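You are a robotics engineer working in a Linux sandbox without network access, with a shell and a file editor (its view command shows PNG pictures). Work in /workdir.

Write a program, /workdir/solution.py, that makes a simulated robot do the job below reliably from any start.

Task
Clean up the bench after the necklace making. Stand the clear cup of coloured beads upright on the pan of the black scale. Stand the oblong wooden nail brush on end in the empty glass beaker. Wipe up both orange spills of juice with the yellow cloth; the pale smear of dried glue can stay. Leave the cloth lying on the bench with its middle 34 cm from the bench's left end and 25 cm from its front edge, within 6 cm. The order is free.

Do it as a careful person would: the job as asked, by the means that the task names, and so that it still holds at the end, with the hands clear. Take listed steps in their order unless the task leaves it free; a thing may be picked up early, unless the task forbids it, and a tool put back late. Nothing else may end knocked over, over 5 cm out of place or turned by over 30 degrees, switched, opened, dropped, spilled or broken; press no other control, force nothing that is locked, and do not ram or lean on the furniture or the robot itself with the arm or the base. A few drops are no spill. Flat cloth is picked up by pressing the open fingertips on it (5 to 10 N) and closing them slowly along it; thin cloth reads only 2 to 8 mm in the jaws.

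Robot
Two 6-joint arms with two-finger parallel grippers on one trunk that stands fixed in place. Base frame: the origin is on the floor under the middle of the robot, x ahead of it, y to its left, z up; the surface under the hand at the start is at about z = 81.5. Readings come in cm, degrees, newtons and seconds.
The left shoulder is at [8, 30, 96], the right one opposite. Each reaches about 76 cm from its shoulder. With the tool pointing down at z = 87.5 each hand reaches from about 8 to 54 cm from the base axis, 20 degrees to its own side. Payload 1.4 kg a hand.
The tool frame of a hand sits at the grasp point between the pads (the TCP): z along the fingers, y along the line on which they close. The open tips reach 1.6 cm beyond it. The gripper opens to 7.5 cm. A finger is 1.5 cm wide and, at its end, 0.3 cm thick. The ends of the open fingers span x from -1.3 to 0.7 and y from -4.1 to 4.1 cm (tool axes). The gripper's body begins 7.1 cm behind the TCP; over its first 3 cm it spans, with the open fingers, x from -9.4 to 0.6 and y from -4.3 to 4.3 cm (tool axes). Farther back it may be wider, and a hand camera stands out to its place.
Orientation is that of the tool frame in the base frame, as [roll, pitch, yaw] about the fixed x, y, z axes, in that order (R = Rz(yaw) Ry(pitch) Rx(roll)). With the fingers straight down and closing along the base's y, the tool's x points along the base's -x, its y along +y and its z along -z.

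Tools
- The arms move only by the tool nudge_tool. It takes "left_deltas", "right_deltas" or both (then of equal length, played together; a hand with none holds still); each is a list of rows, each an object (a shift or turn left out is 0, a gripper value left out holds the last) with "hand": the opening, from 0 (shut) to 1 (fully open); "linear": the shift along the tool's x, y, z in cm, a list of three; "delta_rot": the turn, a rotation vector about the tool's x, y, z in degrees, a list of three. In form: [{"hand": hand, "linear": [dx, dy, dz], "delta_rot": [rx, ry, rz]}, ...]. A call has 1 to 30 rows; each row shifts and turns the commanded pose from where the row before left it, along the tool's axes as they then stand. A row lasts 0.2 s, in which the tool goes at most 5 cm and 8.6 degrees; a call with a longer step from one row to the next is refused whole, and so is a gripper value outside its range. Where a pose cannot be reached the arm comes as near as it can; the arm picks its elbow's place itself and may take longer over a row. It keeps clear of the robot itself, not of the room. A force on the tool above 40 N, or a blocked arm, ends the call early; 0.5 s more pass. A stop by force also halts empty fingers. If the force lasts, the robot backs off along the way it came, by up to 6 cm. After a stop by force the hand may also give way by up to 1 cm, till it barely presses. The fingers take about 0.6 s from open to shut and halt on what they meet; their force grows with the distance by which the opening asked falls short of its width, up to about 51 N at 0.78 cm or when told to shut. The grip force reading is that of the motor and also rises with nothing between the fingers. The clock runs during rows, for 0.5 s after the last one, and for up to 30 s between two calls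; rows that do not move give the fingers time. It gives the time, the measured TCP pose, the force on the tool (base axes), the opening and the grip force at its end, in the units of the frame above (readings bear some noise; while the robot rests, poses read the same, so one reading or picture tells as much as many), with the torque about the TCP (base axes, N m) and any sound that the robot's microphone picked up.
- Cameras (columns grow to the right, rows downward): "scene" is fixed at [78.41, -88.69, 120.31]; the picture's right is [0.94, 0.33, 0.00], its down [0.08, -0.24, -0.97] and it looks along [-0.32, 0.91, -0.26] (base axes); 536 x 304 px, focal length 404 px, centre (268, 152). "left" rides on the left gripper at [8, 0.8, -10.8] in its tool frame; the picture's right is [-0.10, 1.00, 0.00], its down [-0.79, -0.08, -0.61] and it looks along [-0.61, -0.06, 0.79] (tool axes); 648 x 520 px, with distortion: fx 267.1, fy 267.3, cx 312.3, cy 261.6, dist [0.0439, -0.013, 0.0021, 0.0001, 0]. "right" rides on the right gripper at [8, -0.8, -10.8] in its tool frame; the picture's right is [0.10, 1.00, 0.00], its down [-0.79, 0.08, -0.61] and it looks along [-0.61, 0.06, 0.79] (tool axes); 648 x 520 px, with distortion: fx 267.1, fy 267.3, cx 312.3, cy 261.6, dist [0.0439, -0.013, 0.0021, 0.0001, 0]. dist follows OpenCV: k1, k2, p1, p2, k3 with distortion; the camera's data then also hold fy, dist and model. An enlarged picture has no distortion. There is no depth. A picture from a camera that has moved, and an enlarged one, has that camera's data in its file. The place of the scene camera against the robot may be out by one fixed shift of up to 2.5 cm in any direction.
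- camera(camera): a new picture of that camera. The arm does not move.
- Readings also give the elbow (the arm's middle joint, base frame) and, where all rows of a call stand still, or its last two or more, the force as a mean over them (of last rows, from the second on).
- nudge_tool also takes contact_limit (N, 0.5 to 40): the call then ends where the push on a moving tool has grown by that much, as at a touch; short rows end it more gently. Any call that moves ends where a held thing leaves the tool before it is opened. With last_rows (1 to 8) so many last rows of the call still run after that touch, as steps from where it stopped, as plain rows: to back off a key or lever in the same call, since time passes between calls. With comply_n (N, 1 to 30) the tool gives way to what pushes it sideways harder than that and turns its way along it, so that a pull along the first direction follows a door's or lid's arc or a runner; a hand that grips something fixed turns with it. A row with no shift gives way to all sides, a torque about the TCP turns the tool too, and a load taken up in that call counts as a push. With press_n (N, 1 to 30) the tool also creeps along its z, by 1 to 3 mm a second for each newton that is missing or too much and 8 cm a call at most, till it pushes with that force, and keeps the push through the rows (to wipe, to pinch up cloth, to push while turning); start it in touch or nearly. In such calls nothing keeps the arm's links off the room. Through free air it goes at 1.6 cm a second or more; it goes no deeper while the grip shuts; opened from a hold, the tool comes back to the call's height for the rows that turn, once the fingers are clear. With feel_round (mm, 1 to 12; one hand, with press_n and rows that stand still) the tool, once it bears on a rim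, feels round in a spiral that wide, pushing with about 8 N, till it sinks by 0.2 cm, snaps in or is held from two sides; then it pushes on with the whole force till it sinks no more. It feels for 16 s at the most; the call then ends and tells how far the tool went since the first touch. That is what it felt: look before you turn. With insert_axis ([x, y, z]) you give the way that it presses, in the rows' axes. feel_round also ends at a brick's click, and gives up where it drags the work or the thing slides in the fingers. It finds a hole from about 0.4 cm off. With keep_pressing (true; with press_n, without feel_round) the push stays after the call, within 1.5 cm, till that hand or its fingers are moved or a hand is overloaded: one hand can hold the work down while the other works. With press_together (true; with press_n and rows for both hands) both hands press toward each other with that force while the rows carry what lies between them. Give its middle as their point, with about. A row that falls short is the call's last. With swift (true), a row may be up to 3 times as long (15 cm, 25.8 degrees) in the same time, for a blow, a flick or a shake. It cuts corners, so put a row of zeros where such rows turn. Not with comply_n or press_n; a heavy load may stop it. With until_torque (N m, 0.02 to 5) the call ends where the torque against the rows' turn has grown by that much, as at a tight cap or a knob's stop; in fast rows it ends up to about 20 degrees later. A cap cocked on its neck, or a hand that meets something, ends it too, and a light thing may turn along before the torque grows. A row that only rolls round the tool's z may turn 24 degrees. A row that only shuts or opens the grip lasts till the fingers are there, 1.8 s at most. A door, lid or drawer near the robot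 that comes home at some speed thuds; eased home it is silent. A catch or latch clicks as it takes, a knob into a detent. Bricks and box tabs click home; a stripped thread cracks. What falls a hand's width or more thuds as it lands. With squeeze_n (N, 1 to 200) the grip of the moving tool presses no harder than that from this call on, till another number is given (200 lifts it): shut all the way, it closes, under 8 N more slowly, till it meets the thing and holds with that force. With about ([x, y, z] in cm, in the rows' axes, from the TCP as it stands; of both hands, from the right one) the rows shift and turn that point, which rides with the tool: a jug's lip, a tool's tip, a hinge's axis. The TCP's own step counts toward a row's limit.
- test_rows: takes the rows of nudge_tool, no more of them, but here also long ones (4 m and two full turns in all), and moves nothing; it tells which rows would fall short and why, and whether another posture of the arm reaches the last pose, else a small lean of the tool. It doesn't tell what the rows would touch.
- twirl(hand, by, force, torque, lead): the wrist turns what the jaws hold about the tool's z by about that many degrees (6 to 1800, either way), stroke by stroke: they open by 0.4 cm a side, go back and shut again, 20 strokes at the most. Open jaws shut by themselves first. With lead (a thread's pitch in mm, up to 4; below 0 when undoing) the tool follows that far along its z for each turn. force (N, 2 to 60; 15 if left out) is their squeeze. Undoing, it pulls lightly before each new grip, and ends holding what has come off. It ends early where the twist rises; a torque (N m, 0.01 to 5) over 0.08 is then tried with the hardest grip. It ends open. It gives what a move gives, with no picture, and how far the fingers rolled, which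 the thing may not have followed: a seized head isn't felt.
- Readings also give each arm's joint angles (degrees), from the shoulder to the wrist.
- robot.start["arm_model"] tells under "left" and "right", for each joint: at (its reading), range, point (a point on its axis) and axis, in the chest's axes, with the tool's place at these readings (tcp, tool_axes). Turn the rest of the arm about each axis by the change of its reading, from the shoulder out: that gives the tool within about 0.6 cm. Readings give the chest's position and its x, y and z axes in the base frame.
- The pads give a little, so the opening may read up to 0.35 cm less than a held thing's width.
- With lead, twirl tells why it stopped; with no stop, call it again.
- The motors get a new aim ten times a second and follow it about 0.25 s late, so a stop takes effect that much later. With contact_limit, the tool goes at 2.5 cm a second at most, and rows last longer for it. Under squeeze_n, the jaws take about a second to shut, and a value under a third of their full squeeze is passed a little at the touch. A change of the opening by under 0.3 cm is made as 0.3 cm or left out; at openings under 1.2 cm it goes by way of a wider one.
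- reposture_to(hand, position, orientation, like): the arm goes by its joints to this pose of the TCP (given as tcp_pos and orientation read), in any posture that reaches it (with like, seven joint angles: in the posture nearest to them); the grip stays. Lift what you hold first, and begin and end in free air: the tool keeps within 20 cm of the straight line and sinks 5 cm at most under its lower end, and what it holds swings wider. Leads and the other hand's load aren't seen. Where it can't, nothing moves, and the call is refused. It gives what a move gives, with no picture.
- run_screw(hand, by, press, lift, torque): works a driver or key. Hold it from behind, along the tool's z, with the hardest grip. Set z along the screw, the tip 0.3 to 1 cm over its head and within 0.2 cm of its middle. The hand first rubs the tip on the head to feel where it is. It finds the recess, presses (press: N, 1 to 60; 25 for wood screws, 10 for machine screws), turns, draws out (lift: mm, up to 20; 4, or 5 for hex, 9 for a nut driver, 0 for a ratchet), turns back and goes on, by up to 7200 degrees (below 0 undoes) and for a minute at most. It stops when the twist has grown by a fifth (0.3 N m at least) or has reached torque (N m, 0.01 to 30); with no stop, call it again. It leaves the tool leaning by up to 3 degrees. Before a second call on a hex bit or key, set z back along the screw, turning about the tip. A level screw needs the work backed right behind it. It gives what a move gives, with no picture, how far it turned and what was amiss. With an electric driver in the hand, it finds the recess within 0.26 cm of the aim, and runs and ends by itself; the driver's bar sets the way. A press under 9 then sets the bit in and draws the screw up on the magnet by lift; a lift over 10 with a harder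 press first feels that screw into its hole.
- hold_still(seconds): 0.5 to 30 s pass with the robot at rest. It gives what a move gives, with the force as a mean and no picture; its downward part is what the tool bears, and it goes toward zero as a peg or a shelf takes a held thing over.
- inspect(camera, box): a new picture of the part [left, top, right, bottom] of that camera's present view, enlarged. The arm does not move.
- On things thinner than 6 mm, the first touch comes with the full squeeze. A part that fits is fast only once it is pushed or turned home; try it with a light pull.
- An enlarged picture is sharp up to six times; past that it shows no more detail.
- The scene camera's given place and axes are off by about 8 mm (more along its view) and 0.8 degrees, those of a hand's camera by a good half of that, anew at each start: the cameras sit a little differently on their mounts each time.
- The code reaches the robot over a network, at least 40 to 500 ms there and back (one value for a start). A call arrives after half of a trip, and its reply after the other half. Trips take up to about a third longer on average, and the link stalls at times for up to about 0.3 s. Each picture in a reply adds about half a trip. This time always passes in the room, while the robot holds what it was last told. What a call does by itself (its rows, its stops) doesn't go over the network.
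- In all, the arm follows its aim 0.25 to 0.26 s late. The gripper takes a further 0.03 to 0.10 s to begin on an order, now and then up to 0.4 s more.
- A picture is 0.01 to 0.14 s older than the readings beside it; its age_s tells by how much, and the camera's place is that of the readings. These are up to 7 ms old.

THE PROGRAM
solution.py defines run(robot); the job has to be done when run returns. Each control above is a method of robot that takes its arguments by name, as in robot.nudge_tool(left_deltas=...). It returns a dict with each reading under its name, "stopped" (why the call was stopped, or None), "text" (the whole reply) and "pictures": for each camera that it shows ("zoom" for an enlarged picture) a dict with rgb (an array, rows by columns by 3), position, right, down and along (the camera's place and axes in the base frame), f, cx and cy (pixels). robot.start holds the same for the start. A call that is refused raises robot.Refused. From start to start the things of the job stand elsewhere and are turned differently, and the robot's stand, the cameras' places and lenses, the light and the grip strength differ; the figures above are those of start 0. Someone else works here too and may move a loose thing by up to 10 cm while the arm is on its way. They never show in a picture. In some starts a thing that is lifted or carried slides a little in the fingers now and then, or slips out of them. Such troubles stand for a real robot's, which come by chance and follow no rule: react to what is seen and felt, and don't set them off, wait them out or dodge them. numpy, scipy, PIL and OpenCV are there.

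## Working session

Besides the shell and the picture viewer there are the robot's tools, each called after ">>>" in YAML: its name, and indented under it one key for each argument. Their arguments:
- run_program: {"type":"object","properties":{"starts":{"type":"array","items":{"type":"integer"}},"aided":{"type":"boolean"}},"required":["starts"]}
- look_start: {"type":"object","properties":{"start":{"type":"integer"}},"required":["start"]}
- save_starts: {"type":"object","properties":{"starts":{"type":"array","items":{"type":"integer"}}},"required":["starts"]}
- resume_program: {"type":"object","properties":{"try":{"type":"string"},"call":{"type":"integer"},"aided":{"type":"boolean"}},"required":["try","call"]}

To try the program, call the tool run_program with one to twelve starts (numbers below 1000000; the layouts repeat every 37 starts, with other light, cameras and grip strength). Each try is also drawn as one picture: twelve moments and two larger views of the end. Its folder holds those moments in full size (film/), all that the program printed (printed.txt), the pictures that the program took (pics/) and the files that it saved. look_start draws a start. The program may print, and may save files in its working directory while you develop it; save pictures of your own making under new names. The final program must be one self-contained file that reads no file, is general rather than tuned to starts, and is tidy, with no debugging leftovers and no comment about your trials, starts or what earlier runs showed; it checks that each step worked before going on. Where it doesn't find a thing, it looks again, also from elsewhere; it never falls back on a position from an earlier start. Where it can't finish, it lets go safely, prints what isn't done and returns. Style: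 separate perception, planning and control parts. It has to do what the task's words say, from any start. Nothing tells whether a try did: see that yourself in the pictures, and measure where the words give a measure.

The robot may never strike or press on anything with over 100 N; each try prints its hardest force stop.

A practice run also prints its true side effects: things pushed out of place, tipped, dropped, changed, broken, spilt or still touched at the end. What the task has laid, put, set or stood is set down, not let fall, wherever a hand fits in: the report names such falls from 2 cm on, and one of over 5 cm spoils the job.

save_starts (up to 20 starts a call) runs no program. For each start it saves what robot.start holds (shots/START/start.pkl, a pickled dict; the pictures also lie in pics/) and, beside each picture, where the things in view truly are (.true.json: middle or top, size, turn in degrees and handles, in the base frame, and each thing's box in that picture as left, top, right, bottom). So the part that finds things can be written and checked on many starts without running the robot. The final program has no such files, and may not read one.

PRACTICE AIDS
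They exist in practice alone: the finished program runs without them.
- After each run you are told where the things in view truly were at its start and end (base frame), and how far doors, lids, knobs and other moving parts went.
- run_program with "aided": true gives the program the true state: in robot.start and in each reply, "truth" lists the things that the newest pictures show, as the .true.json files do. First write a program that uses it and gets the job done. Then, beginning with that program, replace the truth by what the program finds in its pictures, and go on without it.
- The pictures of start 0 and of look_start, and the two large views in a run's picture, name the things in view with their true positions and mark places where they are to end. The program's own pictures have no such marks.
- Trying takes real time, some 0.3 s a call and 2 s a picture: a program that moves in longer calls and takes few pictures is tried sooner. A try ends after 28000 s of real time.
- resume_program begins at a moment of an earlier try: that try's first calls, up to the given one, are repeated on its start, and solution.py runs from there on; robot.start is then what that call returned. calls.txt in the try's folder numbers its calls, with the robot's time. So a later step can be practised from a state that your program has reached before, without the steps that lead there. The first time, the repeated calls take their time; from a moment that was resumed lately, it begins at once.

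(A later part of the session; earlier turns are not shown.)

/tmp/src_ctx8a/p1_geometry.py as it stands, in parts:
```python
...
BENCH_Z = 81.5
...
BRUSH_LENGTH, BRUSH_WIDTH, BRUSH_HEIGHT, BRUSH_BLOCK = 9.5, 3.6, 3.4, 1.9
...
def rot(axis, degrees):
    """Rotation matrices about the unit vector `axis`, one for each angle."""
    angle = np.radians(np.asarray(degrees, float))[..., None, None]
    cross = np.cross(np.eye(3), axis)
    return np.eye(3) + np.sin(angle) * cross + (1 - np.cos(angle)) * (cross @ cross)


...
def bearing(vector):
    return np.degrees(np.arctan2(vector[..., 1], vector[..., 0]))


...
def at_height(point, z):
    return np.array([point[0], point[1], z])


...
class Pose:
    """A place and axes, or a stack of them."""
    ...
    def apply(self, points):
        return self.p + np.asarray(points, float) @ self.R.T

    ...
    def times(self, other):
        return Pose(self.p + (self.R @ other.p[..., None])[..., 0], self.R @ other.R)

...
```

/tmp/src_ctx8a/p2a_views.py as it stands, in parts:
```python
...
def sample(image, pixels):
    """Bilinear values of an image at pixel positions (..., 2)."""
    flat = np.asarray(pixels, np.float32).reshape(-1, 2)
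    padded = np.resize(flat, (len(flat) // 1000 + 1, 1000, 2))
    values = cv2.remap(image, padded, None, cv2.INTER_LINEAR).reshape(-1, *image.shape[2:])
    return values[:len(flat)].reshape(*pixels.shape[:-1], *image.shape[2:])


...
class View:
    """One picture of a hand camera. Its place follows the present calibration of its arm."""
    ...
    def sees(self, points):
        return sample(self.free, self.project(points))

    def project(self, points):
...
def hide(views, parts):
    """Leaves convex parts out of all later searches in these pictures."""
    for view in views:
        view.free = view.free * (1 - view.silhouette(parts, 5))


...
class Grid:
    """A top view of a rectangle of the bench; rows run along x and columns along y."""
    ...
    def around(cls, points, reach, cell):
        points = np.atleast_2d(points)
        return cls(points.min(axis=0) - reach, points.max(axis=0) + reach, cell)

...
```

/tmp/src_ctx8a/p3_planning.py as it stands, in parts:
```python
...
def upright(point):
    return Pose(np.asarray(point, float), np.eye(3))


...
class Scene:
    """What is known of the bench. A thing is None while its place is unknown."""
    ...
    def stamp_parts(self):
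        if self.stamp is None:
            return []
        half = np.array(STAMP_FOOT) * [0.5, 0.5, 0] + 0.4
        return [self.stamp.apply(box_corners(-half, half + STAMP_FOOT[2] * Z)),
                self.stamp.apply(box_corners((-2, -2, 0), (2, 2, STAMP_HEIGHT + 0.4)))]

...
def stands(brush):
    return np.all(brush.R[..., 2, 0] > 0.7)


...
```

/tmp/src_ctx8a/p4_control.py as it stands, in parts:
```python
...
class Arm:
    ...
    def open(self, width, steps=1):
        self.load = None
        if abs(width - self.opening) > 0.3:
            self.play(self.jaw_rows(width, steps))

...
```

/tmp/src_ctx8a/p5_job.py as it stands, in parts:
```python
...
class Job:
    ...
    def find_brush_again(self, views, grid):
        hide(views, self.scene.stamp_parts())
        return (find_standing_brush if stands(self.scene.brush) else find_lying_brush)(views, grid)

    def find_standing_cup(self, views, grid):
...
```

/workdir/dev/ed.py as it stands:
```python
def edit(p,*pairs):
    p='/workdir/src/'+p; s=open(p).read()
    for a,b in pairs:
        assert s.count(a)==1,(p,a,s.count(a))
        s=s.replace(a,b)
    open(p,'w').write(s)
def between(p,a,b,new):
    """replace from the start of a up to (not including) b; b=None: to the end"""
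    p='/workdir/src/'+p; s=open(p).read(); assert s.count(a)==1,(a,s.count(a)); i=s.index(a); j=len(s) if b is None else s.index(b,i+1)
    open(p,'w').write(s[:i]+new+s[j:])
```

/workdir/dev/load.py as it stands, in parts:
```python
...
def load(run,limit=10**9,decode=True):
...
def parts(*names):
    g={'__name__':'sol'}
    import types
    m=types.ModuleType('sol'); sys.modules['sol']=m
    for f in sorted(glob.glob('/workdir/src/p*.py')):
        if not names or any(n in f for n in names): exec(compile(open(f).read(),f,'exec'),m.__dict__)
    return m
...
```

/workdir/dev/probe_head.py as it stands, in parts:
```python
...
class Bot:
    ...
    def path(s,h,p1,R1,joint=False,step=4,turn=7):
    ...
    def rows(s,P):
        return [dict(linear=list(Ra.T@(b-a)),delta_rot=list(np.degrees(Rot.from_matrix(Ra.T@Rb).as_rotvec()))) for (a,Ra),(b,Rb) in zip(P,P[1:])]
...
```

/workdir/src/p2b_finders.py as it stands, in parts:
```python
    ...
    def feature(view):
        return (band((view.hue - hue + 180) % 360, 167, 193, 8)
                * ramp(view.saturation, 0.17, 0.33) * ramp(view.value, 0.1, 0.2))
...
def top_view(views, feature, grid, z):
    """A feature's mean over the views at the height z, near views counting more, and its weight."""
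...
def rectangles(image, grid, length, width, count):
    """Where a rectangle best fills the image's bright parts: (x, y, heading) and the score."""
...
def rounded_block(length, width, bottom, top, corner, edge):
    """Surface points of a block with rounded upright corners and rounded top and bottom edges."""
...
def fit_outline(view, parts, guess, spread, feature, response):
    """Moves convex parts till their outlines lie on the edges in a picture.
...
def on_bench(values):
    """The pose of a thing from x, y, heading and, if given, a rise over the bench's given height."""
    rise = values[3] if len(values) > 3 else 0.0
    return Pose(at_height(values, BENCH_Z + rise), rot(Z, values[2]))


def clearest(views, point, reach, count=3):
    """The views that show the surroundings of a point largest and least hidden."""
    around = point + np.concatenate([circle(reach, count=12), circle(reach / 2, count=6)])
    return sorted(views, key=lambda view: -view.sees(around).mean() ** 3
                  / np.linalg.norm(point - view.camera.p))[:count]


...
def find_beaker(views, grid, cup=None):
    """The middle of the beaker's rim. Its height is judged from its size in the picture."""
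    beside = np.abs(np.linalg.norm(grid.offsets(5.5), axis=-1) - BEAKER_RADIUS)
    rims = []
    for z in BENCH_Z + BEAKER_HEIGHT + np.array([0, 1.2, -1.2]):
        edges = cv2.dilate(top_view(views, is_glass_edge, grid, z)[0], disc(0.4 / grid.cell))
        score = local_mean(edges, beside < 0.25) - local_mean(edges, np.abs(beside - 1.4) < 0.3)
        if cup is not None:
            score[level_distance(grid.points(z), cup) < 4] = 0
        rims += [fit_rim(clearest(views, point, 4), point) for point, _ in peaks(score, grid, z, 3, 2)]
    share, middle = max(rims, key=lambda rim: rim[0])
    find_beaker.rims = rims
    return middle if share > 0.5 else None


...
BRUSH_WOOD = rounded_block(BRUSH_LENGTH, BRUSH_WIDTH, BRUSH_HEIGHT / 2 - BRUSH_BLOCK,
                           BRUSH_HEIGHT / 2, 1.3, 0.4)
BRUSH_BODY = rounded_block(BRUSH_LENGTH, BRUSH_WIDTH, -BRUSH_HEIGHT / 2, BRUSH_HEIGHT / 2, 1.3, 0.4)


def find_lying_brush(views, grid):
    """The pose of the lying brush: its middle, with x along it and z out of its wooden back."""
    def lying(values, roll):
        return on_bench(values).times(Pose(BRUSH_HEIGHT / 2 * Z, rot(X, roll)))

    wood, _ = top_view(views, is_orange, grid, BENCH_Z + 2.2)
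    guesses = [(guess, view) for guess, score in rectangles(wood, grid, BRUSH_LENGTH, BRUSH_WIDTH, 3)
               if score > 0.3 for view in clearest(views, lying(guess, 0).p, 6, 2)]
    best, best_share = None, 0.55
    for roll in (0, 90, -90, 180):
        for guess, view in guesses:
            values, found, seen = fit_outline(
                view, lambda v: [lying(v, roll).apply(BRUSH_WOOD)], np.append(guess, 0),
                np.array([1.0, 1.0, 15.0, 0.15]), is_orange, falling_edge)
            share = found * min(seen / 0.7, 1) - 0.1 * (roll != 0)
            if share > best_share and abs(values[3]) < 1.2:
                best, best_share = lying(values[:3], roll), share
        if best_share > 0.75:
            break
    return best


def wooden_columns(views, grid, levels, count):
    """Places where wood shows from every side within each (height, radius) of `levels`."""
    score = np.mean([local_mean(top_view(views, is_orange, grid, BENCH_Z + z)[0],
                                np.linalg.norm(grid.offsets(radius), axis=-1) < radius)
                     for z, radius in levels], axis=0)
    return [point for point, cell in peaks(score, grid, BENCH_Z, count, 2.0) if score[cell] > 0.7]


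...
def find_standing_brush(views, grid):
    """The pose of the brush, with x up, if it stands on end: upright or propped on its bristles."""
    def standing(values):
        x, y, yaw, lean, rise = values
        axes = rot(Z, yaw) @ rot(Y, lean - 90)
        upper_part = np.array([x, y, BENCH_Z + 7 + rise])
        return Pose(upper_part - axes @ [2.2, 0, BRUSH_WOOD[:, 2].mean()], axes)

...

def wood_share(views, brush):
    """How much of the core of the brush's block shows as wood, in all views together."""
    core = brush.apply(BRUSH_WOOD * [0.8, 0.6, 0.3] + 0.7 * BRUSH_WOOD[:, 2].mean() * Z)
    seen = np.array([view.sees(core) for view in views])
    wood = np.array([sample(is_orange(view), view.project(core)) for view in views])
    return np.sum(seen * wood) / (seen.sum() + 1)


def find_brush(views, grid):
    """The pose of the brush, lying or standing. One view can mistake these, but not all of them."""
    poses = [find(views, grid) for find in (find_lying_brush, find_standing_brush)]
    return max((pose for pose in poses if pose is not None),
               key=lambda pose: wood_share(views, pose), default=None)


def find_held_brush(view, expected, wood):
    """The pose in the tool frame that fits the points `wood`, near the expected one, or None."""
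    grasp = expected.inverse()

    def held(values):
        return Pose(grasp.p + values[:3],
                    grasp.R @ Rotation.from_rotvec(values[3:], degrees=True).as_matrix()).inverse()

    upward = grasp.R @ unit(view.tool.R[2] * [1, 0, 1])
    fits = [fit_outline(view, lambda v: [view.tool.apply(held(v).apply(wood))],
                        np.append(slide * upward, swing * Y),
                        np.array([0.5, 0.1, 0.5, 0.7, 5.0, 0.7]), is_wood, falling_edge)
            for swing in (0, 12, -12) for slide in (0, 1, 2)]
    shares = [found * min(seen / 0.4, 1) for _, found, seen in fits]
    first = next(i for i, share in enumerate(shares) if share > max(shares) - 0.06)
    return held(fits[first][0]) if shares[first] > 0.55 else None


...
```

View /workdir/view/a.png

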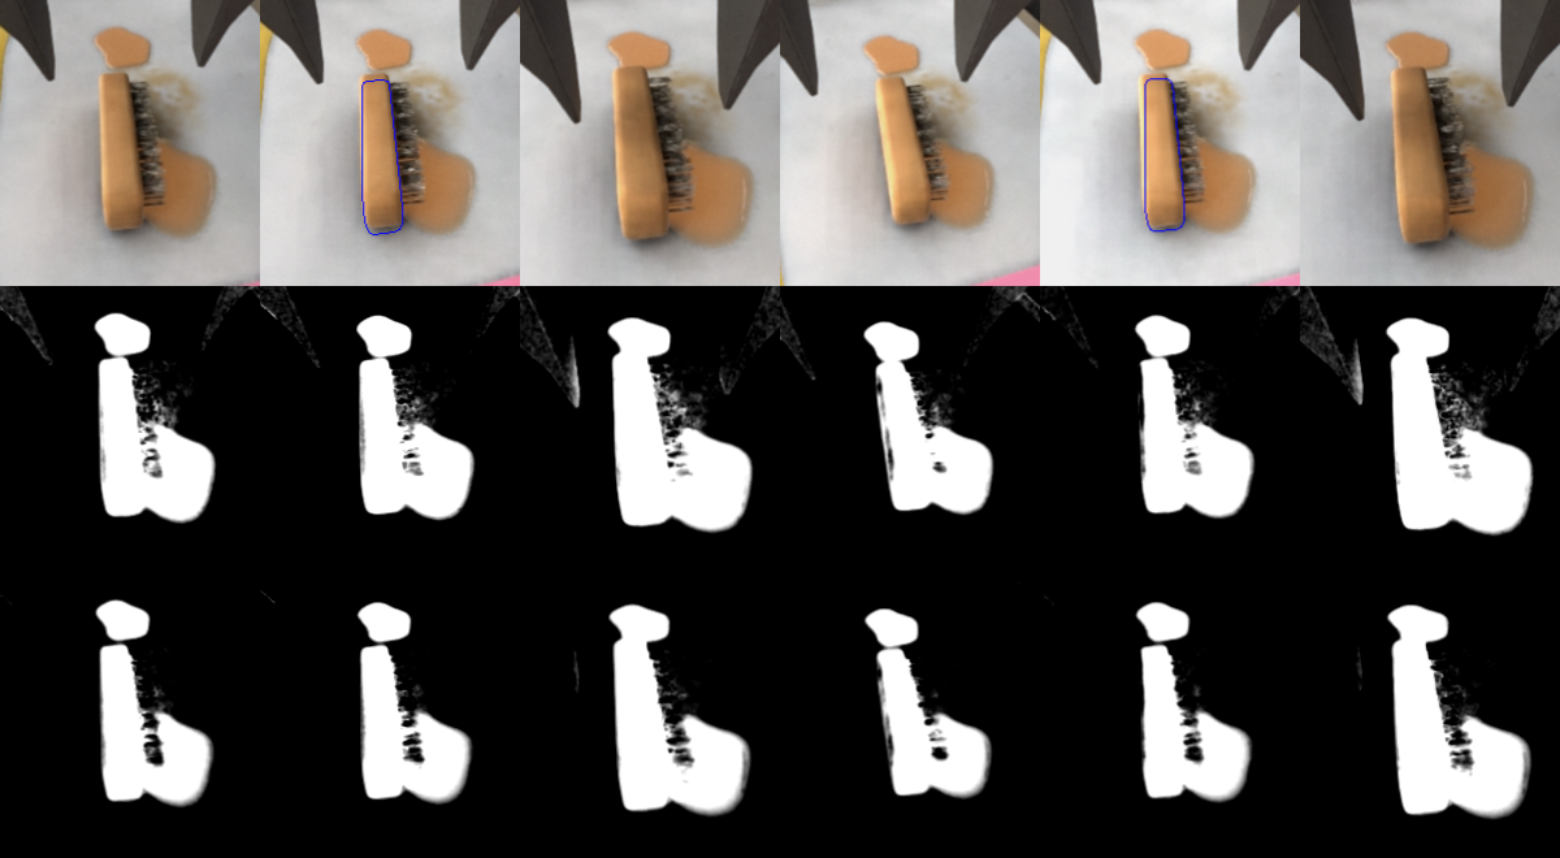

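```bash
cd /workdir && cat > dev/brushset.py <<'E'
"""brushset.py runs.. : caches the close looks at the brush in /tmp/br"""
import sys,warnings,re,gc; sys.path.insert(0,'/workdir/dev'); warnings.simplefilter('ignore')
from load import *
S=parts(); os.makedirs('/tmp/br',exist_ok=True); num=lambda s:np.array(re.findall(r'-?\d+\.\d*',s),float)
for d in sys.argv[1:]:
    run=os.path.basename(d)
    if os.path.exists(f'/tmp/br/{run}.pkl') or not os.path.exists(f'/tmp/bk/{run}.pkl'): continue
    M=pickle.load(open(f'/tmp/bk/{run}.pkl','rb'))[0]
    L=load(run,decode=False); pics={}; last=L[0][2]
    for i,(n,k,r) in enumerate(L):
        if 'time' in r: last=r
        for c,p in r.get('pictures',{}).items():
            if c in M and i: pics[i]=(p,c,np.delete(last[c+'_joint angles'],2),last[c+'_gripper_width'])
    looks=[]; pose=None
    for line in open(d+'/out.txt'):
        m=re.match(r'\[(\d+) \d+s\] (survey: .*brush (\(.*\)) stamp (.*) card|brush (\[.*\]|not seen) 1$)',line)
        if not m: continue
        if m[3]: pose=num(m[3]).reshape(3,3); stamp=num(m[4]); continue
        if pose is not None and int(m[1]) in pics: looks.append((int(m[1]),pics[int(m[1])],pose.copy(),stamp,num(m[5])))
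        if pose is not None and len(num(m[5])): pose[0]=num(m[5])
    pickle.dump((M,looks),open(f'/tmp/br/{run}.pkl','wb'))
E
cat > dev/brushtest.py <<'E'
"""brushtest.py [runs]: the lying-brush finder on cached close looks, against what the run found"""
import sys,warnings,time; sys.path.insert(0,'/workdir/dev'); warnings.simplefilter('ignore')
from load import *
S=parts(); rows=[]
for f in sorted(glob.glob('/tmp/br/*.pkl')):
    run=os.path.basename(f)[:-4]
    if sys.argv[1:] and not any(run.endswith(a) for a in sys.argv[1:]): continue
    M,looks=pickle.load(open(f,'rb'))
    for c,(p,s,j,o),pose,stamp,was in looks:
        if abs(pose[1,2])>.5 or len(was) and np.linalg.norm(was-pose[0])>12: continue
        v=S.View({**p,'rgb':cv2.imdecode(p['rgb'],1)},M[s],j,o); e=S.Pose(pose[0],np.transpose([pose[1],np.cross(pose[2],pose[1]),pose[2]]))
        if len(stamp): S.hide([v],S.Scene(stamp=S.upright(stamp)).stamp_parts())
        t=time.time(); b=S.find_lying_brush([v],S.Grid.around(e.p,16,.2),e); t=time.time()-t
        d=9 if b is None or not len(was) else np.linalg.norm(b.p-was); rows.append((d,S.find_lying_brush.share,t))
        if d>.3 or rows[-1][1]<.72: print(run,c,'was',was,'now',None if b is None else (b.p,b.R[:,0].round(2),b.R[:,2].round(1)),round(rows[-1][1],2),flush=True)
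print(len(rows),np.percentile(rows,[0,10,50,90,100],axis=0).T)
E
python3 dev/brushset.py runs/02[2-9]_* && python3 - <<'E'
import sys; sys.path.insert(0,'dev')
from ed import edit
edit('p2b_finders.py',
('''def find_lying_brush(views, grid):
    """The pose of the lying brush: its middle, with x along it and z out of its wooden back."""
''','''def find_lying_brush(views, grid, expected=None):
    """The pose of the lying brush: its middle, with x along it and z out of its wooden back."""
'''),
('''    guesses = [(guess, view) for guess, score in rectangles(wood, grid, BRUSH_LENGTH, BRUSH_WIDTH, 3)
               if score > 0.3 for view in clearest(views, lying(guess, 0).p, 6, 2)]
''','''    guesses = [guess for guess, score in rectangles(wood, grid, BRUSH_LENGTH, BRUSH_WIDTH, 3)
               if score > 0.3]
    if expected is not None:
        guesses += [np.append(expected.apply(step * X)[:2], bearing(expected.R[:, 0]))
                    for step in (0, 1, -1)]
    guesses = [(guess, view) for guess in guesses for view in clearest(views, lying(guess, 0).p, 6, 2)]
'''),
('''            break
    return best

''','''            break
    find_lying_brush.share = best_share
    return best

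'''))
E
python3 dev/brushtest.py
```

```text
022_start76 60 was [] now None 0.55
026_start101 60 was [44.83 33.71 83.2 ] now (array([44.83, 33.7 , 83.2 ]), array([-0.59,  0.81,  0.  ]), array([0., 0., 1.])) 0.7
028_start3128 58 was [47.88 22.36 83.2 ] now (array([47.88, 22.4 , 83.2 ]), array([-0.2 ,  0.98,  0.  ]), array([0., 0., 1.])) 0.7
029_start5124 214 was [] now (array([36.5 ,  3.13, 83.2 ]), array([0.14, 0.99, 0.  ]), array([ 1. , -0.1,  0. ])) 0.66
029_start5124 255 was [36.45  3.11 83.2 ] now (array([36.44,  3.09, 83.2 ]), array([0.14, 0.99, 0.  ]), array([ 1. , -0.1,  0. ])) 0.65
029_start5124 258 was [] now (array([36.46,  3.26, 83.2 ]), array([0.14, 0.99, 0.  ]), array([ 1. , -0.1,  0. ])) 0.71
029_start5124 331 was [] now None 0.55
029_start5124 372 was [36.3   3.02 83.2 ] now (array([36.3 ,  3.04, 83.2 ]), array([0.16, 0.99, 0.  ]), array([ 1. , -0.2,  0. ])) 0.66
029_start5124 375 was [] now (array([36.5 ,  3.27, 83.2 ]), array([0.13, 0.99, 0.  ]), array([ 1. , -0.1,  0. ])) 0.65
233 [[0.   0.   0.   0.01 9.  ]
 [0.55 0.99 1.   1.   1.  ]
 [0.17 0.24 0.39 0.46 1.45]]
```

```bash
cd /workdir && grep -n "^BRUSH\|^def at_height" -A1 src/p1_geometry.py && grep -n "BRUSH_WOOD\[:, 2\]" src/*.py && python3 - <<'E'
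import sys; sys.path.insert(0,'dev')
from ed import edit, between
between('p2b_finders.py','def find_lying_brush','def wooden_columns','''def mean_at(views, feature, points):
    """A feature's mean at some points, over all the views that show them."""
    seen = np.array([view.sees(points) for view in views])
    values = np.array([sample(feature(view), view.project(points)) for view in views])
    return np.sum(seen * values) / (seen.sum() + 1)


def find_lying_brush(views, grid, expected=None):
    """The pose of the lying brush: its middle, with x along it and z out of its wooden back."""
    def lying(values, roll):
        axes = rot(X, roll)
        return on_bench(values).times(Pose(at_height(-axes @ WOOD_MIDDLE, BRUSH_HEIGHT / 2), axes))

    wood, _ = top_view(views, is_orange, grid, BENCH_Z + 2.2)
    guesses = [guess for guess, score in rectangles(wood, grid, BRUSH_LENGTH, BRUSH_WIDTH, 3)
               if score > 0.3]
    if expected is not None:
        guesses += [np.append(expected.apply(WOOD_MIDDLE + step * X)[:2], bearing(expected.R[:, 0]))
                    for step in (0, 1, -1)]
    guesses = [(guess, view) for guess in guesses for view in clearest(views, lying(guess, 0).p, 6, 2)]
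    best, best_share = [], 0.55
    for roll in (0, 90, 180):
        for guess, view in guesses:
            values, found, seen = fit_outline(
                view, lambda v: [lying(v, roll).apply(BRUSH_WOOD)], np.append(guess, 0),
                np.array([1.0, 1.0, 15.0, 0.15]), is_orange, falling_edge)
            share = found * min(seen / 0.7, 1) - 0.1 * (roll != 0)
            if share > best_share and abs(values[3]) < 1.2:
                best, best_share = [lying(values[:3], side * roll) for side in (1, -1)], share
        if best_share > 0.75:
            break
    find_lying_brush.share = best_share
    find_lying_brush.dark = [mean_at(views, is_black, pose.apply(BRISTLE_CORE)) for pose in best]
    return max(best, key=lambda pose: mean_at(views, is_black, pose.apply(BRISTLE_CORE)), default=None)


''')
between('p2b_finders.py','def wood_share','def find_held_brush','''def find_brush(views, grid):
    """The pose of the brush, lying or standing. One view can mistake these, but not all of them."""
    poses = [find(views, grid) for find in (find_lying_brush, find_standing_brush)]
    return max((pose for pose in poses if pose is not None),
               key=lambda pose: mean_at(views, is_orange, pose.apply(WOOD_CORE)), default=None)


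''')
edit('p2b_finders.py',
('''BRUSH_BODY = rounded_block(BRUSH_LENGTH, BRUSH_WIDTH, -BRUSH_HEIGHT / 2, BRUSH_HEIGHT / 2, 1.3, 0.4)
''','''BRUSH_BODY = rounded_block(BRUSH_LENGTH, BRUSH_WIDTH, -BRUSH_HEIGHT / 2, BRUSH_HEIGHT / 2, 1.3, 0.4)
WOOD_MIDDLE = BRUSH_WOOD.mean(axis=0)
WOOD_CORE = WOOD_MIDDLE + (BRUSH_WOOD - WOOD_MIDDLE) * [0.8, 0.6, 0.3]
BRISTLE_CORE = WOOD_CORE - BRUSH_HEIGHT / 2 * Z
'''),
("axes @ [2.2, 0, BRUSH_WOOD[:, 2].mean()]","axes @ (WOOD_MIDDLE + 2.2 * X)"))
edit('p5_job.py',
('''        return (find_standing_brush if stands(self.scene.brush) else find_lying_brush)(views, grid)
''','''        if stands(self.scene.brush):
            return find_standing_brush(views, grid)
        return find_lying_brush(views, grid, self.scene.brush)
'''))
E
sed -i 's/round(rows\[-1\]\[1\],2),flush/round(rows[-1][1],2),np.array(S.find_lying_brush.dark),flush/' dev/brushtest.py; python3 dev/brushtest.py; cat dev/survtest.py; cat dev/standtest.py
```

```text
25:BRUSH_LENGTH, BRUSH_WIDTH, BRUSH_HEIGHT, BRUSH_BLOCK = 9.5, 3.6, 3.4, 1.9
26-SCALE_LENGTH, SCALE_WIDTH, SCALE_HEIGHT, PAN_WIDTH, PAN_OFFSET = 22.0, 17.0, 1.8, 14.0, 1.8
--
58:def at_height(point, z):
59-    return np.array([point[0], point[1], z])
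src/p2b_finders.py:376:        return Pose(upper_part - axes @ [2.2, 0, BRUSH_WOOD[:, 2].mean()], axes)
src/p2b_finders.py:393:    core = brush.apply(BRUSH_WOOD * [0.8, 0.6, 0.3] + 0.7 * BRUSH_WOOD[:, 2].mean() * Z)
022_start76 60 was [] now None 0.55 []
026_start101 60 was [44.83 33.71 83.2 ] now (array([44.83, 33.7 , 83.2 ]), array([-0.59,  0.81,  0.  ]), array([0., 0., 1.])) 0.7 [0. 0.]
028_start3128 58 was [47.88 22.36 83.2 ] now (array([47.88, 22.4 , 83.2 ]), array([-0.2 ,  0.98,  0.  ]), array([0., 0., 1.])) 0.7 [0. 0.]
029_start5124 214 was [] now (array([36.49,  3.14, 83.2 ]), array([0.14, 0.99, 0.  ]), array([ 1. , -0.1,  0. ])) 0.64 [0.59 0.  ]
029_start5124 255 was [36.45  3.11 83.2 ] now (array([36.43,  3.09, 83.2 ]), array([0.14, 0.99, 0.  ]), array([ 1. , -0.1,  0. ])) 0.63 [0.56 0.  ]
029_start5124 258 was [] now (array([36.46,  3.24, 83.2 ]), array([0.14, 0.99, 0.  ]), array([ 1. , -0.1,  0. ])) 0.68 [0.54 0.  ]
029_start5124 331 was [] now None 0.55 []
029_start5124 372 was [36.3   3.02 83.2 ] now (array([36.3 ,  3.07, 83.2 ]), array([0.16, 0.99, 0.  ]), array([ 1. , -0.2,  0. ])) 0.66 [0.42 0.  ]
029_start5124 375 was [] now (array([36.5 ,  3.27, 83.2 ]), array([0.13, 0.99, 0.  ]), array([ 1. , -0.1,  0. ])) 0.65 [0.56 0.  ]
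233 [[0.   0.   0.   0.01 9.  ]
 [0.55 0.99 1.   1.   1.  ]
 [0.25 0.31 0.39 0.6  1.29]]
"""survtest.py [runs...] : first survey of each run against the truth"""
import sys,warnings,re; sys.path.insert(0,'/workdir/dev'); warnings.simplefilter('ignore')
from load import *
from multiprocessing import Pool
def one(run):
    S=parts(); S.print=print if os.environ.get('V') else lambda *a:None
    n=int(run.split('start')[1]); T=truth(n)
    M,V=calibrated(S,run,limit=45); k=nsurvey(run); views=V['left'][:k]+V['right'][:k]
    job=S.Job.__new__(S.Job); job.scene=S.Scene(); job.models=list(M.values())
    try: job.perceive(views)
    except S.Trouble as t: return f'{run} {t}'
    sc=job.scene; out=run.ljust(13); sh=shift(n)
    def e(name,p,t):
        if p is None: return f' {name} NONE!!!'
        d=np.linalg.norm(np.asarray(p)[:2]-np.asarray(t)[:2]); return f' {name} {d:.1f}'+('!!!' if d>1.5 else '')
    out+=e('corner',sc.corner,np.array([20,40,0])+sh)+e('scale',sc.scale and sc.scale.p,np.array([60,-23,0])+sh)+e('cup',sc.cup,T['bead cup']['centre'])
    out+=e('beaker',sc.beaker,T['lab beaker']['centre'])+e('brush',sc.brush and sc.brush.p,T['nail brush']['centre'])+e('stamp',sc.stamp and sc.stamp.p,np.array([53,30,0])+sh)
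    out+=e('cloth',None if sc.cloth is None else sc.cloth.mean(0),T['cleaning cloth']['centre'])
    out+=e('spills',None if sc.spills is None else sc.spills.mean(0),np.array([34.1,8.5,0])+sh)+(f' {len(sc.spills)*.09:.0f}' if sc.spills is not None else '')+(' INBEAKER!!!' if sc.brush_in_beaker else '')
    return out+e('card',None if sc.card is None else sc.card.mean(0),np.array([32,27,0])+sh)
if __name__=='__main__':
    runs=sys.argv[1:] or sorted(os.path.basename(r) for r in glob.glob('/workdir/runs/*_start*') if int(os.path.basename(r)[:3])>=9 and os.path.exists(r+'/rec.pkl') and os.path.basename(r)[:3] not in ('010','011','012','013'))
    if os.environ.get("V"):
        for r in runs: print(one(r))
        sys.exit()
    with Pool(os.cpu_count()) as p:
        for o in p.imap(one,runs): print(o)
"""standtest.py : lying against standing in each survey of the given runs"""
import sys,warnings,re; sys.path.insert(0,'/workdir/dev'); warnings.simplefilter('ignore')
from load import *
from multiprocessing import Pool
def one(run):
    S=parts(); L=open(f'/workdir/runs/{run}/out.txt').read()
    ends=[int(c) for c in re.findall(r'\[(\d+) \d+s\] survey: in beaker False',L)]
    if run=='018_start60': ends=[int(c) for c in re.findall(r'\[(\d+) \d+s\] scale \[.*16',L)]
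    M,V=calibrated(S,run,keep=lambda i,n:any(e-36<i<=e for e in ends)); A=sorted(V['left']+V['right'],key=lambda v:v.call); out=[]
    sh=shift(int(run.split('start')[1])); grid=S.Grid((19+sh[0],-62),(82,41+sh[1]),.3)
    for e in ends:
        vs=[v for v in A if v.call<=e][-16:]; sc=S.Scene()
        sc.stamp=S.find_stamp(vs,S.Grid.around(np.array([53,30,0])+sh,4,.3))
        S.hide(vs,sc.stamp_parts())
        o=f'{run}:{e}'
        for f in (S.find_lying_brush,S.find_standing_brush):
            p=f(vs,grid); o+=' | none' if p is None else f' | {p.p[:2].round(1)} up {np.degrees(np.arcsin(p.R[2,0])):.0f} {S.wood_share(vs,p):.2f}'
        out.append(o)
    return '\n'.join(out)
if __name__=='__main__':
    with Pool(2) as p:
        for o in p.imap(one,sys.argv[1:]): print(o)
```

```bash
cd /workdir && python3 - <<'E'
import sys; sys.path.insert(0,'dev')
from ed import edit, between
edit('p2b_finders.py',('''    find_lying_brush.share = best_share
    find_lying_brush.dark = [mean_at(views, is_black, pose.apply(BRISTLE_CORE)) for pose in best]
''',''),('''    find_beaker.rims = rims
''',''))
E
timeout 570 python3 dev/survtest.py $(cd runs; ls -d 02[5-9]_*) | awk '/!!!/{print} END{print NR" runs"}'; cat dev/mkresume.py dev/t_resume.py dev/t_spills.py dev/build.sh
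```

```text
025_start97   corner 0.4 scale 1.1 cup 0.5 beaker 0.1 brush 0.3 stamp 1.9!!! cloth 0.3 spills 0.4 39 card 0.5
027_start89   corner 0.6 scale 0.2 cup 18.6!!! beaker 1.0 brush NONE!!! stamp 0.3 cloth 11.3!!! spills NONE!!! INBEAKER!!! card 0.6
028_start2019 corner 0.6 scale 1.7!!! cup 1.3 beaker 1.0 brush 0.7 stamp 0.8 cloth 0.5 spills 0.3 36 card 0.2
44 runs
"""mkresume.py RUN : writes dev/t_resume.py, which gives a resumed run the first start's arm data"""
import sys; sys.path.insert(0,'/workdir/dev')
from load import *
st=load(sys.argv[1],1,False)[0][2]
d={k:st[k] for k in ('arm_model','chest position','left_joint angles','right_joint angles')}
open('/workdir/dev/t_resume.py','w').write(f'''
_FIRST = {json.loads(json.dumps(d,default=lambda a:np.asarray(a).tolist()))!r}
_init = ArmModel.__init__
ArmModel.__init__ = lambda self, side, start: _init(self, side, _FIRST)
''')

_FIRST = {'arm_model': {'left': {'at': [-0.23, 26.62, 0.0, 93.21, 59.87, 90.38, -0.29], 'range': [[-148.0, 173.0], [-88.0, 118.0], [0.0, 0.0], [2.0, 175.0], [-88.0, 88.0], [2.0, 178.0], [-118.0, 118.0]], 'point': [[6.0, 30.0, -4.09], [8.0, 30.01, 0.0], [8.0, 30.01, 0.0], [19.83, 30.05, 23.6], [44.07, 30.15, 16.62], [48.06, 30.17, 9.24], [44.12, 30.17, 5.69]], 'axis': [[0.0, 0.0, -1.0], [-0.0039, 1.0, 0.0], [0.0, 0.0, 0.0], [-0.0039, 1.0, 0.0], [-0.0039, 1.0, 0.0], [1.0, 0.0039, 0.0053], [-0.0052, -0.0067, 1.0]], 'slides': [False, False, False, False, False, False, False], 'tcp': [39.79, 30.27, -7.43], 'tool_axes': [[-1.0, 0.0011, -0.0052], [0.0011, 1.0, 0.0067], [0.0052, 0.0067, -1.0]]}, 'right': {'at': [-46.96, 26.42, 0.0, 93.4, 59.69, 90.65, -46.76], 'range': [[-148.0, 173.0], [-88.0, 118.0], [0.0, 0.0], [2.0, 175.0], [-88.0, 88.0], [2.0, 178.0], [-118.0, 118.0]], 'point': [[6.0, -30.0, -4.09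], [7.37, -31.46, 0.0], [7.37, -31.46, 0.0], [15.38, -40.05, 23.64], [31.93, -57.76, 16.67], [34.67, -60.7, 9.3], [31.96, -57.86, 5.74]], 'axis': [[0.0, 0.0, 1.0], [0.7309, 0.6825, 0.0], [0.0, 0.0, 0.0], [0.7309, 0.6825, 0.0], [0.7309, 0.6825, 0.0], [-0.6825, 0.7309, -0.0086], [-0.0024, -0.0139, -0.9999]], 'slides': [False, False, False, False, False, False, False], 'tcp': [27.53, -58.03, -7.35], 'tool_axes': [[-1.0, 0.0035, 0.0024], [0.0035, 0.9999, -0.014], [-0.0024, -0.0139, -0.9999]]}}, 'chest position': [0.04, -0.01, 95.99], 'left_joint angles': [-0.2, 26.6, 0.0, 93.2, 59.9, 90.4, -0.3], 'right_joint angles': [-47.0, 26.4, 0.0, 93.4, 59.7, 90.6, -46.8]}
_init = ArmModel.__init__
ArmModel.__init__ = lambda self, side, start: _init(self, side, _FIRST)


def find_spills(views, grid):
    left = find_bench(views, Grid((8, -70), (85, 85), 0.4))
    p = grid.points(BENCH_Z).reshape(-1, 3)
    return p[np.minimum(level_distance(p, left + [14.1, -25, 0]), level_distance(p, left + [14.1, -38, 0])) < 2.5]
#!/bin/bash
cd /workdir; cat src/p*.py > solution.py
for f in "$@"; do [ "$f" = dev ] && cat dev/rec.py >> solution.py || cat "$f" >> solution.py; done
python -m py_compile solution.py && wc -l solution.py
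```

```bash
cd /workdir && sed -n 170,177p runs/029_start5124/calls.txt | cut -c1-140; python3 dev/mkresume.py 029_start5124 && dev/build.sh dev/t_resume.py dev/t_spills.py dev; cat dev/rec.py | head -80
```

```text
170 300.4 s camera
171 309.1 s nudge_tool
172 316.0 s nudge_tool
173 317.5 s nudge_tool
174 319.8 s nudge_tool
175 324.5 s nudge_tool
176 326.8 s nudge_tool
177 328.3 s nudge_tool
2146 solution.py


# ---- development recorder
import pickle as _pk, sys as _sys, time as _tm, traceback as _tb
_run = run
class _Rec:
    def __init__(s, robot):
        s._r = robot; s.start = robot.start; s.Refused = robot.Refused; s._f = open('rec.pkl', 'wb'); s._n = 0; s._put('start', {}, robot.start)
    def _put(s, name, kw, r):
        r = dict(r)
        r['pictures'] = {c: {**p, 'rgb': cv2.imencode('.png', p['rgb'])[1]} for c, p in r.get('pictures', {}).items()}
        _pk.dump((name, kw, r), s._f); s._f.flush()
        if 'time' in r: _Out.t = r['time']
        _Out.n = s._n; s._n += 1
    def __getattr__(s, name):
        def f(**kw):
            r = getattr(s._r, name)(**kw); s._put(name, kw, r); return r
        return f
class _Out:
    t = 0; n = 0
    def __init__(s): s.f = open('out.txt', 'w', buffering=1); s.new = True
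    def write(s, x):
        if s.new: s.f.write(f'[{_Out.n} {_Out.t:.0f}s] ')
        s.f.write(x); s.new = x.endswith('\n')
    def flush(s): pass
def _after(owner, name, log):
    f = owner[name] if isinstance(owner, dict) else getattr(owner, name)
    def g(*a, **k):
        r = f(*a, **k)
        x = log(r, *a, **k)
        if x is not None: print(*x)
        return r
    owner.__setitem__(name, g) if isinstance(owner, dict) else setattr(owner, name, g)
_G = globals()
_after(Job, 'seek', lambda r, s, n, v, g: (n, s.place_of(n) if r else 'not seen', len(v)))
_after(Job, 'perceive', lambda r, s, v: ('survey: in beaker', s.scene.brush_in_beaker, 'brush', s.scene.brush and (s.scene.brush.p, s.scene.brush.R[:, 0], s.scene.brush.R[:, 2]), 'stamp', s.scene.stamp and s.scene.stamp.p, 'card', None if s.scene.card is None else s.scene.card.mean(0)))
_after(Job, 'take', lambda r, s, n, *a: (n, 'grip', r.opening, r.reading('grasp_force')))
_after(Job, 'turn_brush', lambda r, s: ('turned', s.scene.brush.p))
_after(Job, 'lower_into_beaker', lambda r, s, arm, place: ('released', place.p))
_after(Job, 'inspect_cloth', lambda r, s: None if s.scene.juice is None else ('juice', round(len(s.scene.juice) * JUICE_CELL ** 2, 2), s.scene.juice.mean(0) if len(s.scene.juice) else '', 'cloth area', round(len(s.scene.cloth) * .09)))
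_after(Arm, 'pinch', lambda r, s: ('pinched', s.opening, s.tool.p))
_after(_G, 'calibrate_colour', lambda r, m, v: (m.side, m.offset, m.camera_shift, m.grey))
_after(_G, 'find_held_brush', lambda r, v, e, w: ('held brush', v.opening, r and (r.p, e.turn_to(r))))
_after(_G, 'beaker_is_at', lambda r, v, b: ('rim share', match_outline(v, log_value(v), b + BEAKER_RIM, 0.6, dark_line)[-1].mean(), r))
_after(_G, 'plan_cup', lambda r, m, s: ('cup plan', r.side, round(r.score, 2), 'short', s.scale.local(r.place.times(r.held).p) - [PAN_OFFSET, 0, 0]))
_after(_G, 'plan_push', lambda r, m, s: ('push', r[0], r[1].p, r[2].p))
_after(_G, 'plan_drag', lambda r, m, s, w: ('drag', r[0], [(p.p.round(0), round(float(bearing(p.R[:, 1]) - 90)), round(np.degrees(np.arccos(-p.R[2, 2])))) for p in (r[1][0], r[1][len(r[1]) // 2], r[1][-1])]))
_attempt = Job.attempt
def _logged(self, step):
    def f():
        try: step()
        except (ValueError, IndexError): print(_tb.format_exc()[-700:]); raise
    self.tries[step] += 1
    r = _attempt(self, f)
    return r
Job.attempt = _logged
def run(robot):
    old = _sys.stdout; _sys.stdout = _Out(); t0 = _tm.time()
    np.set_printoptions(suppress=True, precision=2, linewidth=200)
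    try: _run(_Rec(robot))
    except Exception: print(_tb.format_exc()); raise
    finally:
        print('real', round(_tm.time() - t0), 'cpu', round(_tm.process_time())); _sys.stdout = old
```

```bash
cd /workdir && sed -i 's/0.6, dark_line/0.75, glass_edge/' dev/rec.py && dev/build.sh dev/t_resume.py dev/t_spills.py dev
```

```text
2146 solution.py
```

>>> resume_program:
  try: "029_start5124"
  call: 172

```text
start 5124: the program ran to its end; ended at 725 s after 179 calls; force stops 0; side effects: none; picture: runs/030_start5124/film.png
truly, at the start (base frame, cm): bead cup middle [42.5, -35.2, 85.8], turned -109.0 degrees; kitchen scale pan top [61.8, -33.0, 83.3], turned -90.0 degrees; nail brush middle [48.2, 14.9, 83.2], turned 88.0 degrees; lab beaker middle [38.9, -22.0, 86.2], turned 29.0 degrees; cleaning cloth middle [56.2, -4.2, 81.6], its own corners [[43.9, 8.4, 81.6], [43.5, -15.5, 81.7], [67.7, -16.2, 81.6], [68.1, 7.7, 81.6]], 100% lying open; index card middle [32.0, 17.0, 81.6], turned -90.0 degrees; rubber stamp middle [53.0, 20.0, 85.4], turned -90.0 degrees; plywood offcut middle [52.0, -44.0, 81.8], turned -40.0 degrees; kitchen scale tare button middle [51.4, -38.5, 83.4], slid to -0.0 (shut 0.0, open 0.2); ink pad middle [70.0, 16.0, 82.3], turned -90.0 degrees; rechargeable battery middle [56.0, -80.2, 82.6], turned 0.0 degrees; battery tray middle [56.0, -84.0, 82.4], turned -90.0 degrees; rechargeable battery middle [56.0, -84.2, 82.6], turned 0.0 degrees; battery charger middle [66.0, -55.0, 82.9], turned -90.0 degrees; kitchen scale middle [60.0, -33.0, 82.4], turned -90.0 degrees; rechargeable battery middle [56.0, -88.2, 82.6], turned 0.0 degrees
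truly, at the end (base frame, cm): bead cup middle [60.5, -32.9, 87.6], turned -115.0 degrees; kitchen scale pan top [61.8, -33.0, 83.3], turned -90.0 degrees; nail brush middle [38.9, -21.2, 86.7], turned 125.0 degrees; lab beaker middle [39.0, -21.8, 86.2], turned 32.0 degrees; cleaning cloth middle [45.7, -6.2, 82.7], its own corners [[48.7, -1.7, 81.6], [50.4, -0.5, 84.0], [35.4, -2.4, 81.6], [54.4, -7.8, 81.6]], 24% lying open; long workbench top [56.0, -55.0, 81.5], turned -90.0 degrees; plywood offcut middle [52.0, -44.0, 81.8], turned -40.0 degrees; kitchen scale tare button middle [51.4, -38.5, 83.4], slid to -0.0 (shut 0.0, open 0.2); index card middle [32.0, 17.1, 81.6], turned -90.0 degrees
truly, parts that move: kitchen scale tare button slides from 0 (shut) to 2 (open) mm: -0 at the start, -0 to -0 on the way, -0 at the end; end window handle turns from 0 (shut) to 110 (open) degrees: -0 at the start, -0 to -0 on the way, -0 at the end; left spring contact slides from 0 (shut) to 4 (open) mm: -0 at the start, -0 to -0 on the way, -0 at the end; right spring contact slides from 0 (shut) to 4 (open) mm: -0 at the start, -0 to -0 on the way, -0 at the end; charger switch turns from -12 (shut) to 12 (open) degrees: -12 at the start, -12 to -12 on the way, -12 at the end; tester spring contact slides from 0 (shut) to 4 (open) mm: -0 at the start, -0 to -0 on the way, -0 at the end; test key slides from 0 (shut) to 2 (open) mm: -0 at the start, -0 to -0 on the way, -0 at the end
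```

```bash
cd /workdir && cut -c1-220 runs/030_start5124/out.txt; cat runs/030_start5124/printed.txt | tail -5
```

```text
[20 347s] left [-1.09  0.    0.   -0.    1.52 -0.1 ] [ 0.5   0.16 -0.46] [200. 182. 175.]
[36 367s] right [-0.76  0.    0.   -0.7   0.64  0.42] [ 0.09 -0.02 -0.64] [148. 155. 155.]
[36 367s] scale [ 59.45 -33.68  81.5 ] 16
[36 367s] cup [ 60.8  -33.48  83.3 ] 16
[36 367s] cloth [56.11 -4.05 81.5 ] 16
[36 367s] beaker [ 39.67 -22.12  90.53] 16
[36 367s] survey: in beaker False brush (array([36.68,  3.32, 83.2 ]), array([0.14, 0.99, 0.  ]), array([ 0.99, -0.14,  0.  ])) stamp [53.5 20.2 81.5] card [32.25 17.36 81.5 ]
[40 380s] brush [36.33  3.06 83.2 ] 1
[42 384s] brush [36.2  3.1 83.2] 1
[44 389s] brush grip 3.33 50.9
[46 391s] held brush 3.33 (array([2.76, 0.07, 1.49]), array([ 0.3 ,  3.75, -0.32]))
[49 400s] held brush 3.33 (array([2.82, 0.02, 2.02]), array([ 0.92, -0.37, -0.07]))
[49 400s] beaker [ 40.77 -20.69  91.89] 1
[51 403s] held brush 3.33 (array([2.84, 0.1 , 1.94]), array([ 0.81,  3.38, -0.19]))
[51 403s] beaker [ 40.8  -20.85  91.73] 1
[55 409s] held brush 3.33 (array([2.96, 0.05, 2.08]), array([-0.01, -7.09,  0.32]))
[55 409s] rim share 0.7526809 True
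[61 422s] released [ 40.18 -20.12  92.19]
[69 444s] cloth [56.51 -4.05 81.5 ] 2
[69 444s] juice 45.29 [34.68 -1.12 81.5 ] cloth area 552
[69 444s] drag right [(array([48., -3., 83.]), 15, 10), (array([28., -2., 84.]), 15, 0), (array([48., -4., 84.]), 15, 15)]
[82 479s] pinched 0.24 [47.18 -3.38 83.95]
[95 526s] cloth [45.76 -1.6  81.5 ] 2
[95 526s] juice 4.3 [33.64 -0.49 81.5 ] cloth area 195
[95 526s] drag left [(array([44.,  4., 83.]), 0, 10), (array([34.,  6., 84.]), 0, 0), (array([46., -3., 84.]), 0, 20)]
[108 558s] pinched 0.34 [44.72  2.71 83.89]
[121 606s] cloth [43.04 -6.08 81.5 ] 2
[121 606s] juice 2.43 [34.91 -4.53 81.5 ] cloth area 163
[121 606s] drag right [(array([37., -6., 83.]), 0, 0), (array([29., -4., 84.]), 0, 0), (array([46., -3., 84.]), 0, 15)]
[131 637s] pinched 0.31 [36.34 -6.23 83.9 ]
[142 673s] cloth [46.51 -5.59 81.5 ] 2
[142 673s] juice 0.18 [36.28 -3.49 81.5 ] cloth area 141
[179 725s] scale [ 59.58 -33.46  81.5 ] 16
[179 725s] cup [ 60.8  -33.48  83.3 ] 16
[179 725s] cloth [45.62 -5.69 81.5 ] 16
[179 725s] beaker [ 39.59 -22.06  90.72] 16
[179 725s] survey: in beaker True brush None stamp [53.4 20.4 81.5] card [32.25 17.36 81.5 ]
[179 725s] real 1456 cpu 26
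```

View /workdir/runs/030_start5124/film.png

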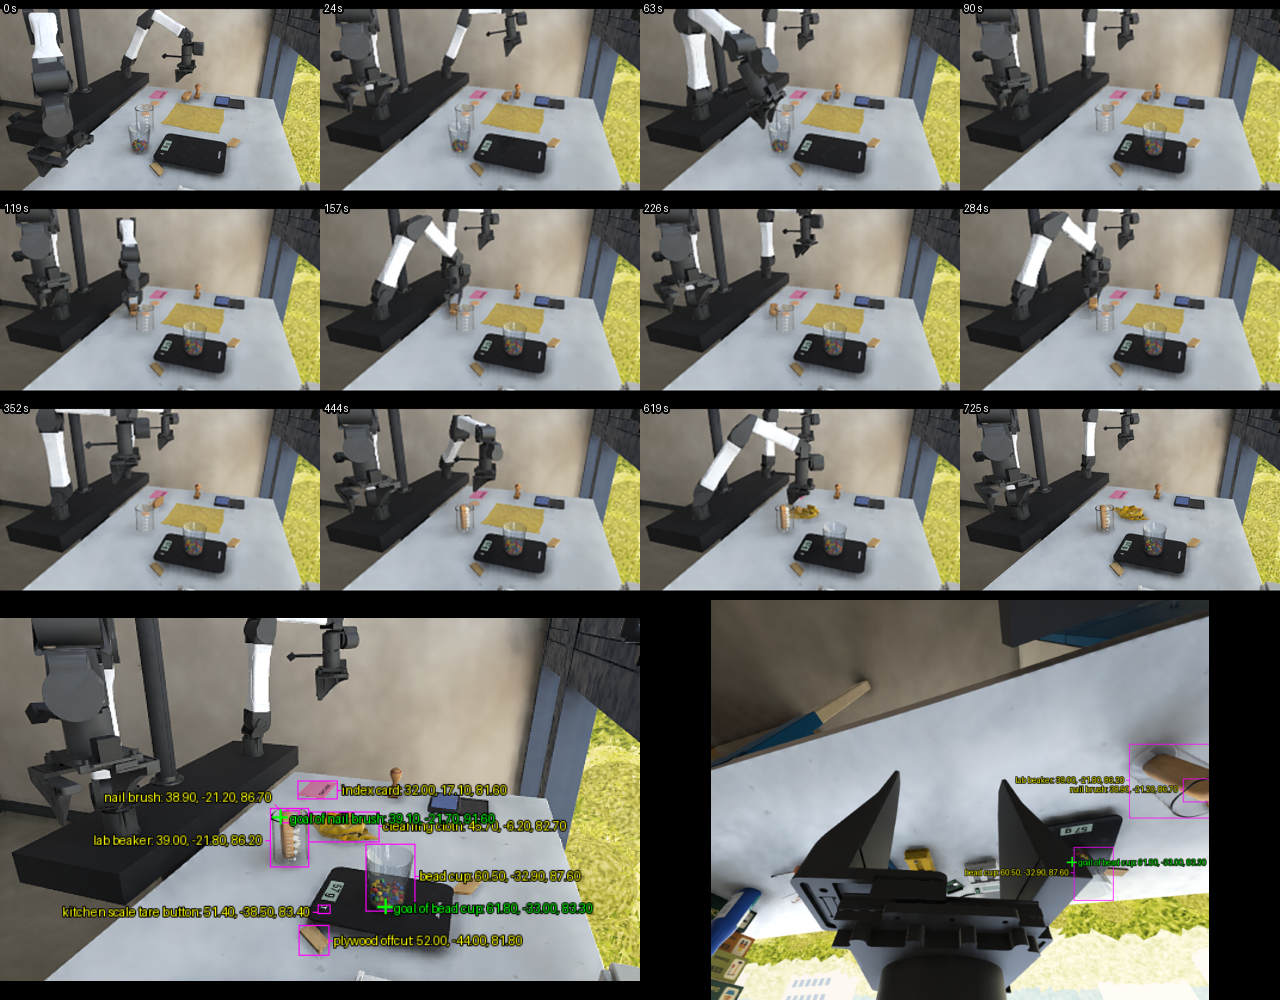

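```bash
cd /workdir && dev/build.sh dev && cp -r src /tmp/src_ctx8b && df -h /workdir /tmp | cat
```

```text
2136 solution.py
Filesystem      Size  Used Avail Use% Mounted on
/dev/vda        252G  8.7G   73G  11% /
/dev/vda        252G  8.7G   73G  11% /
```

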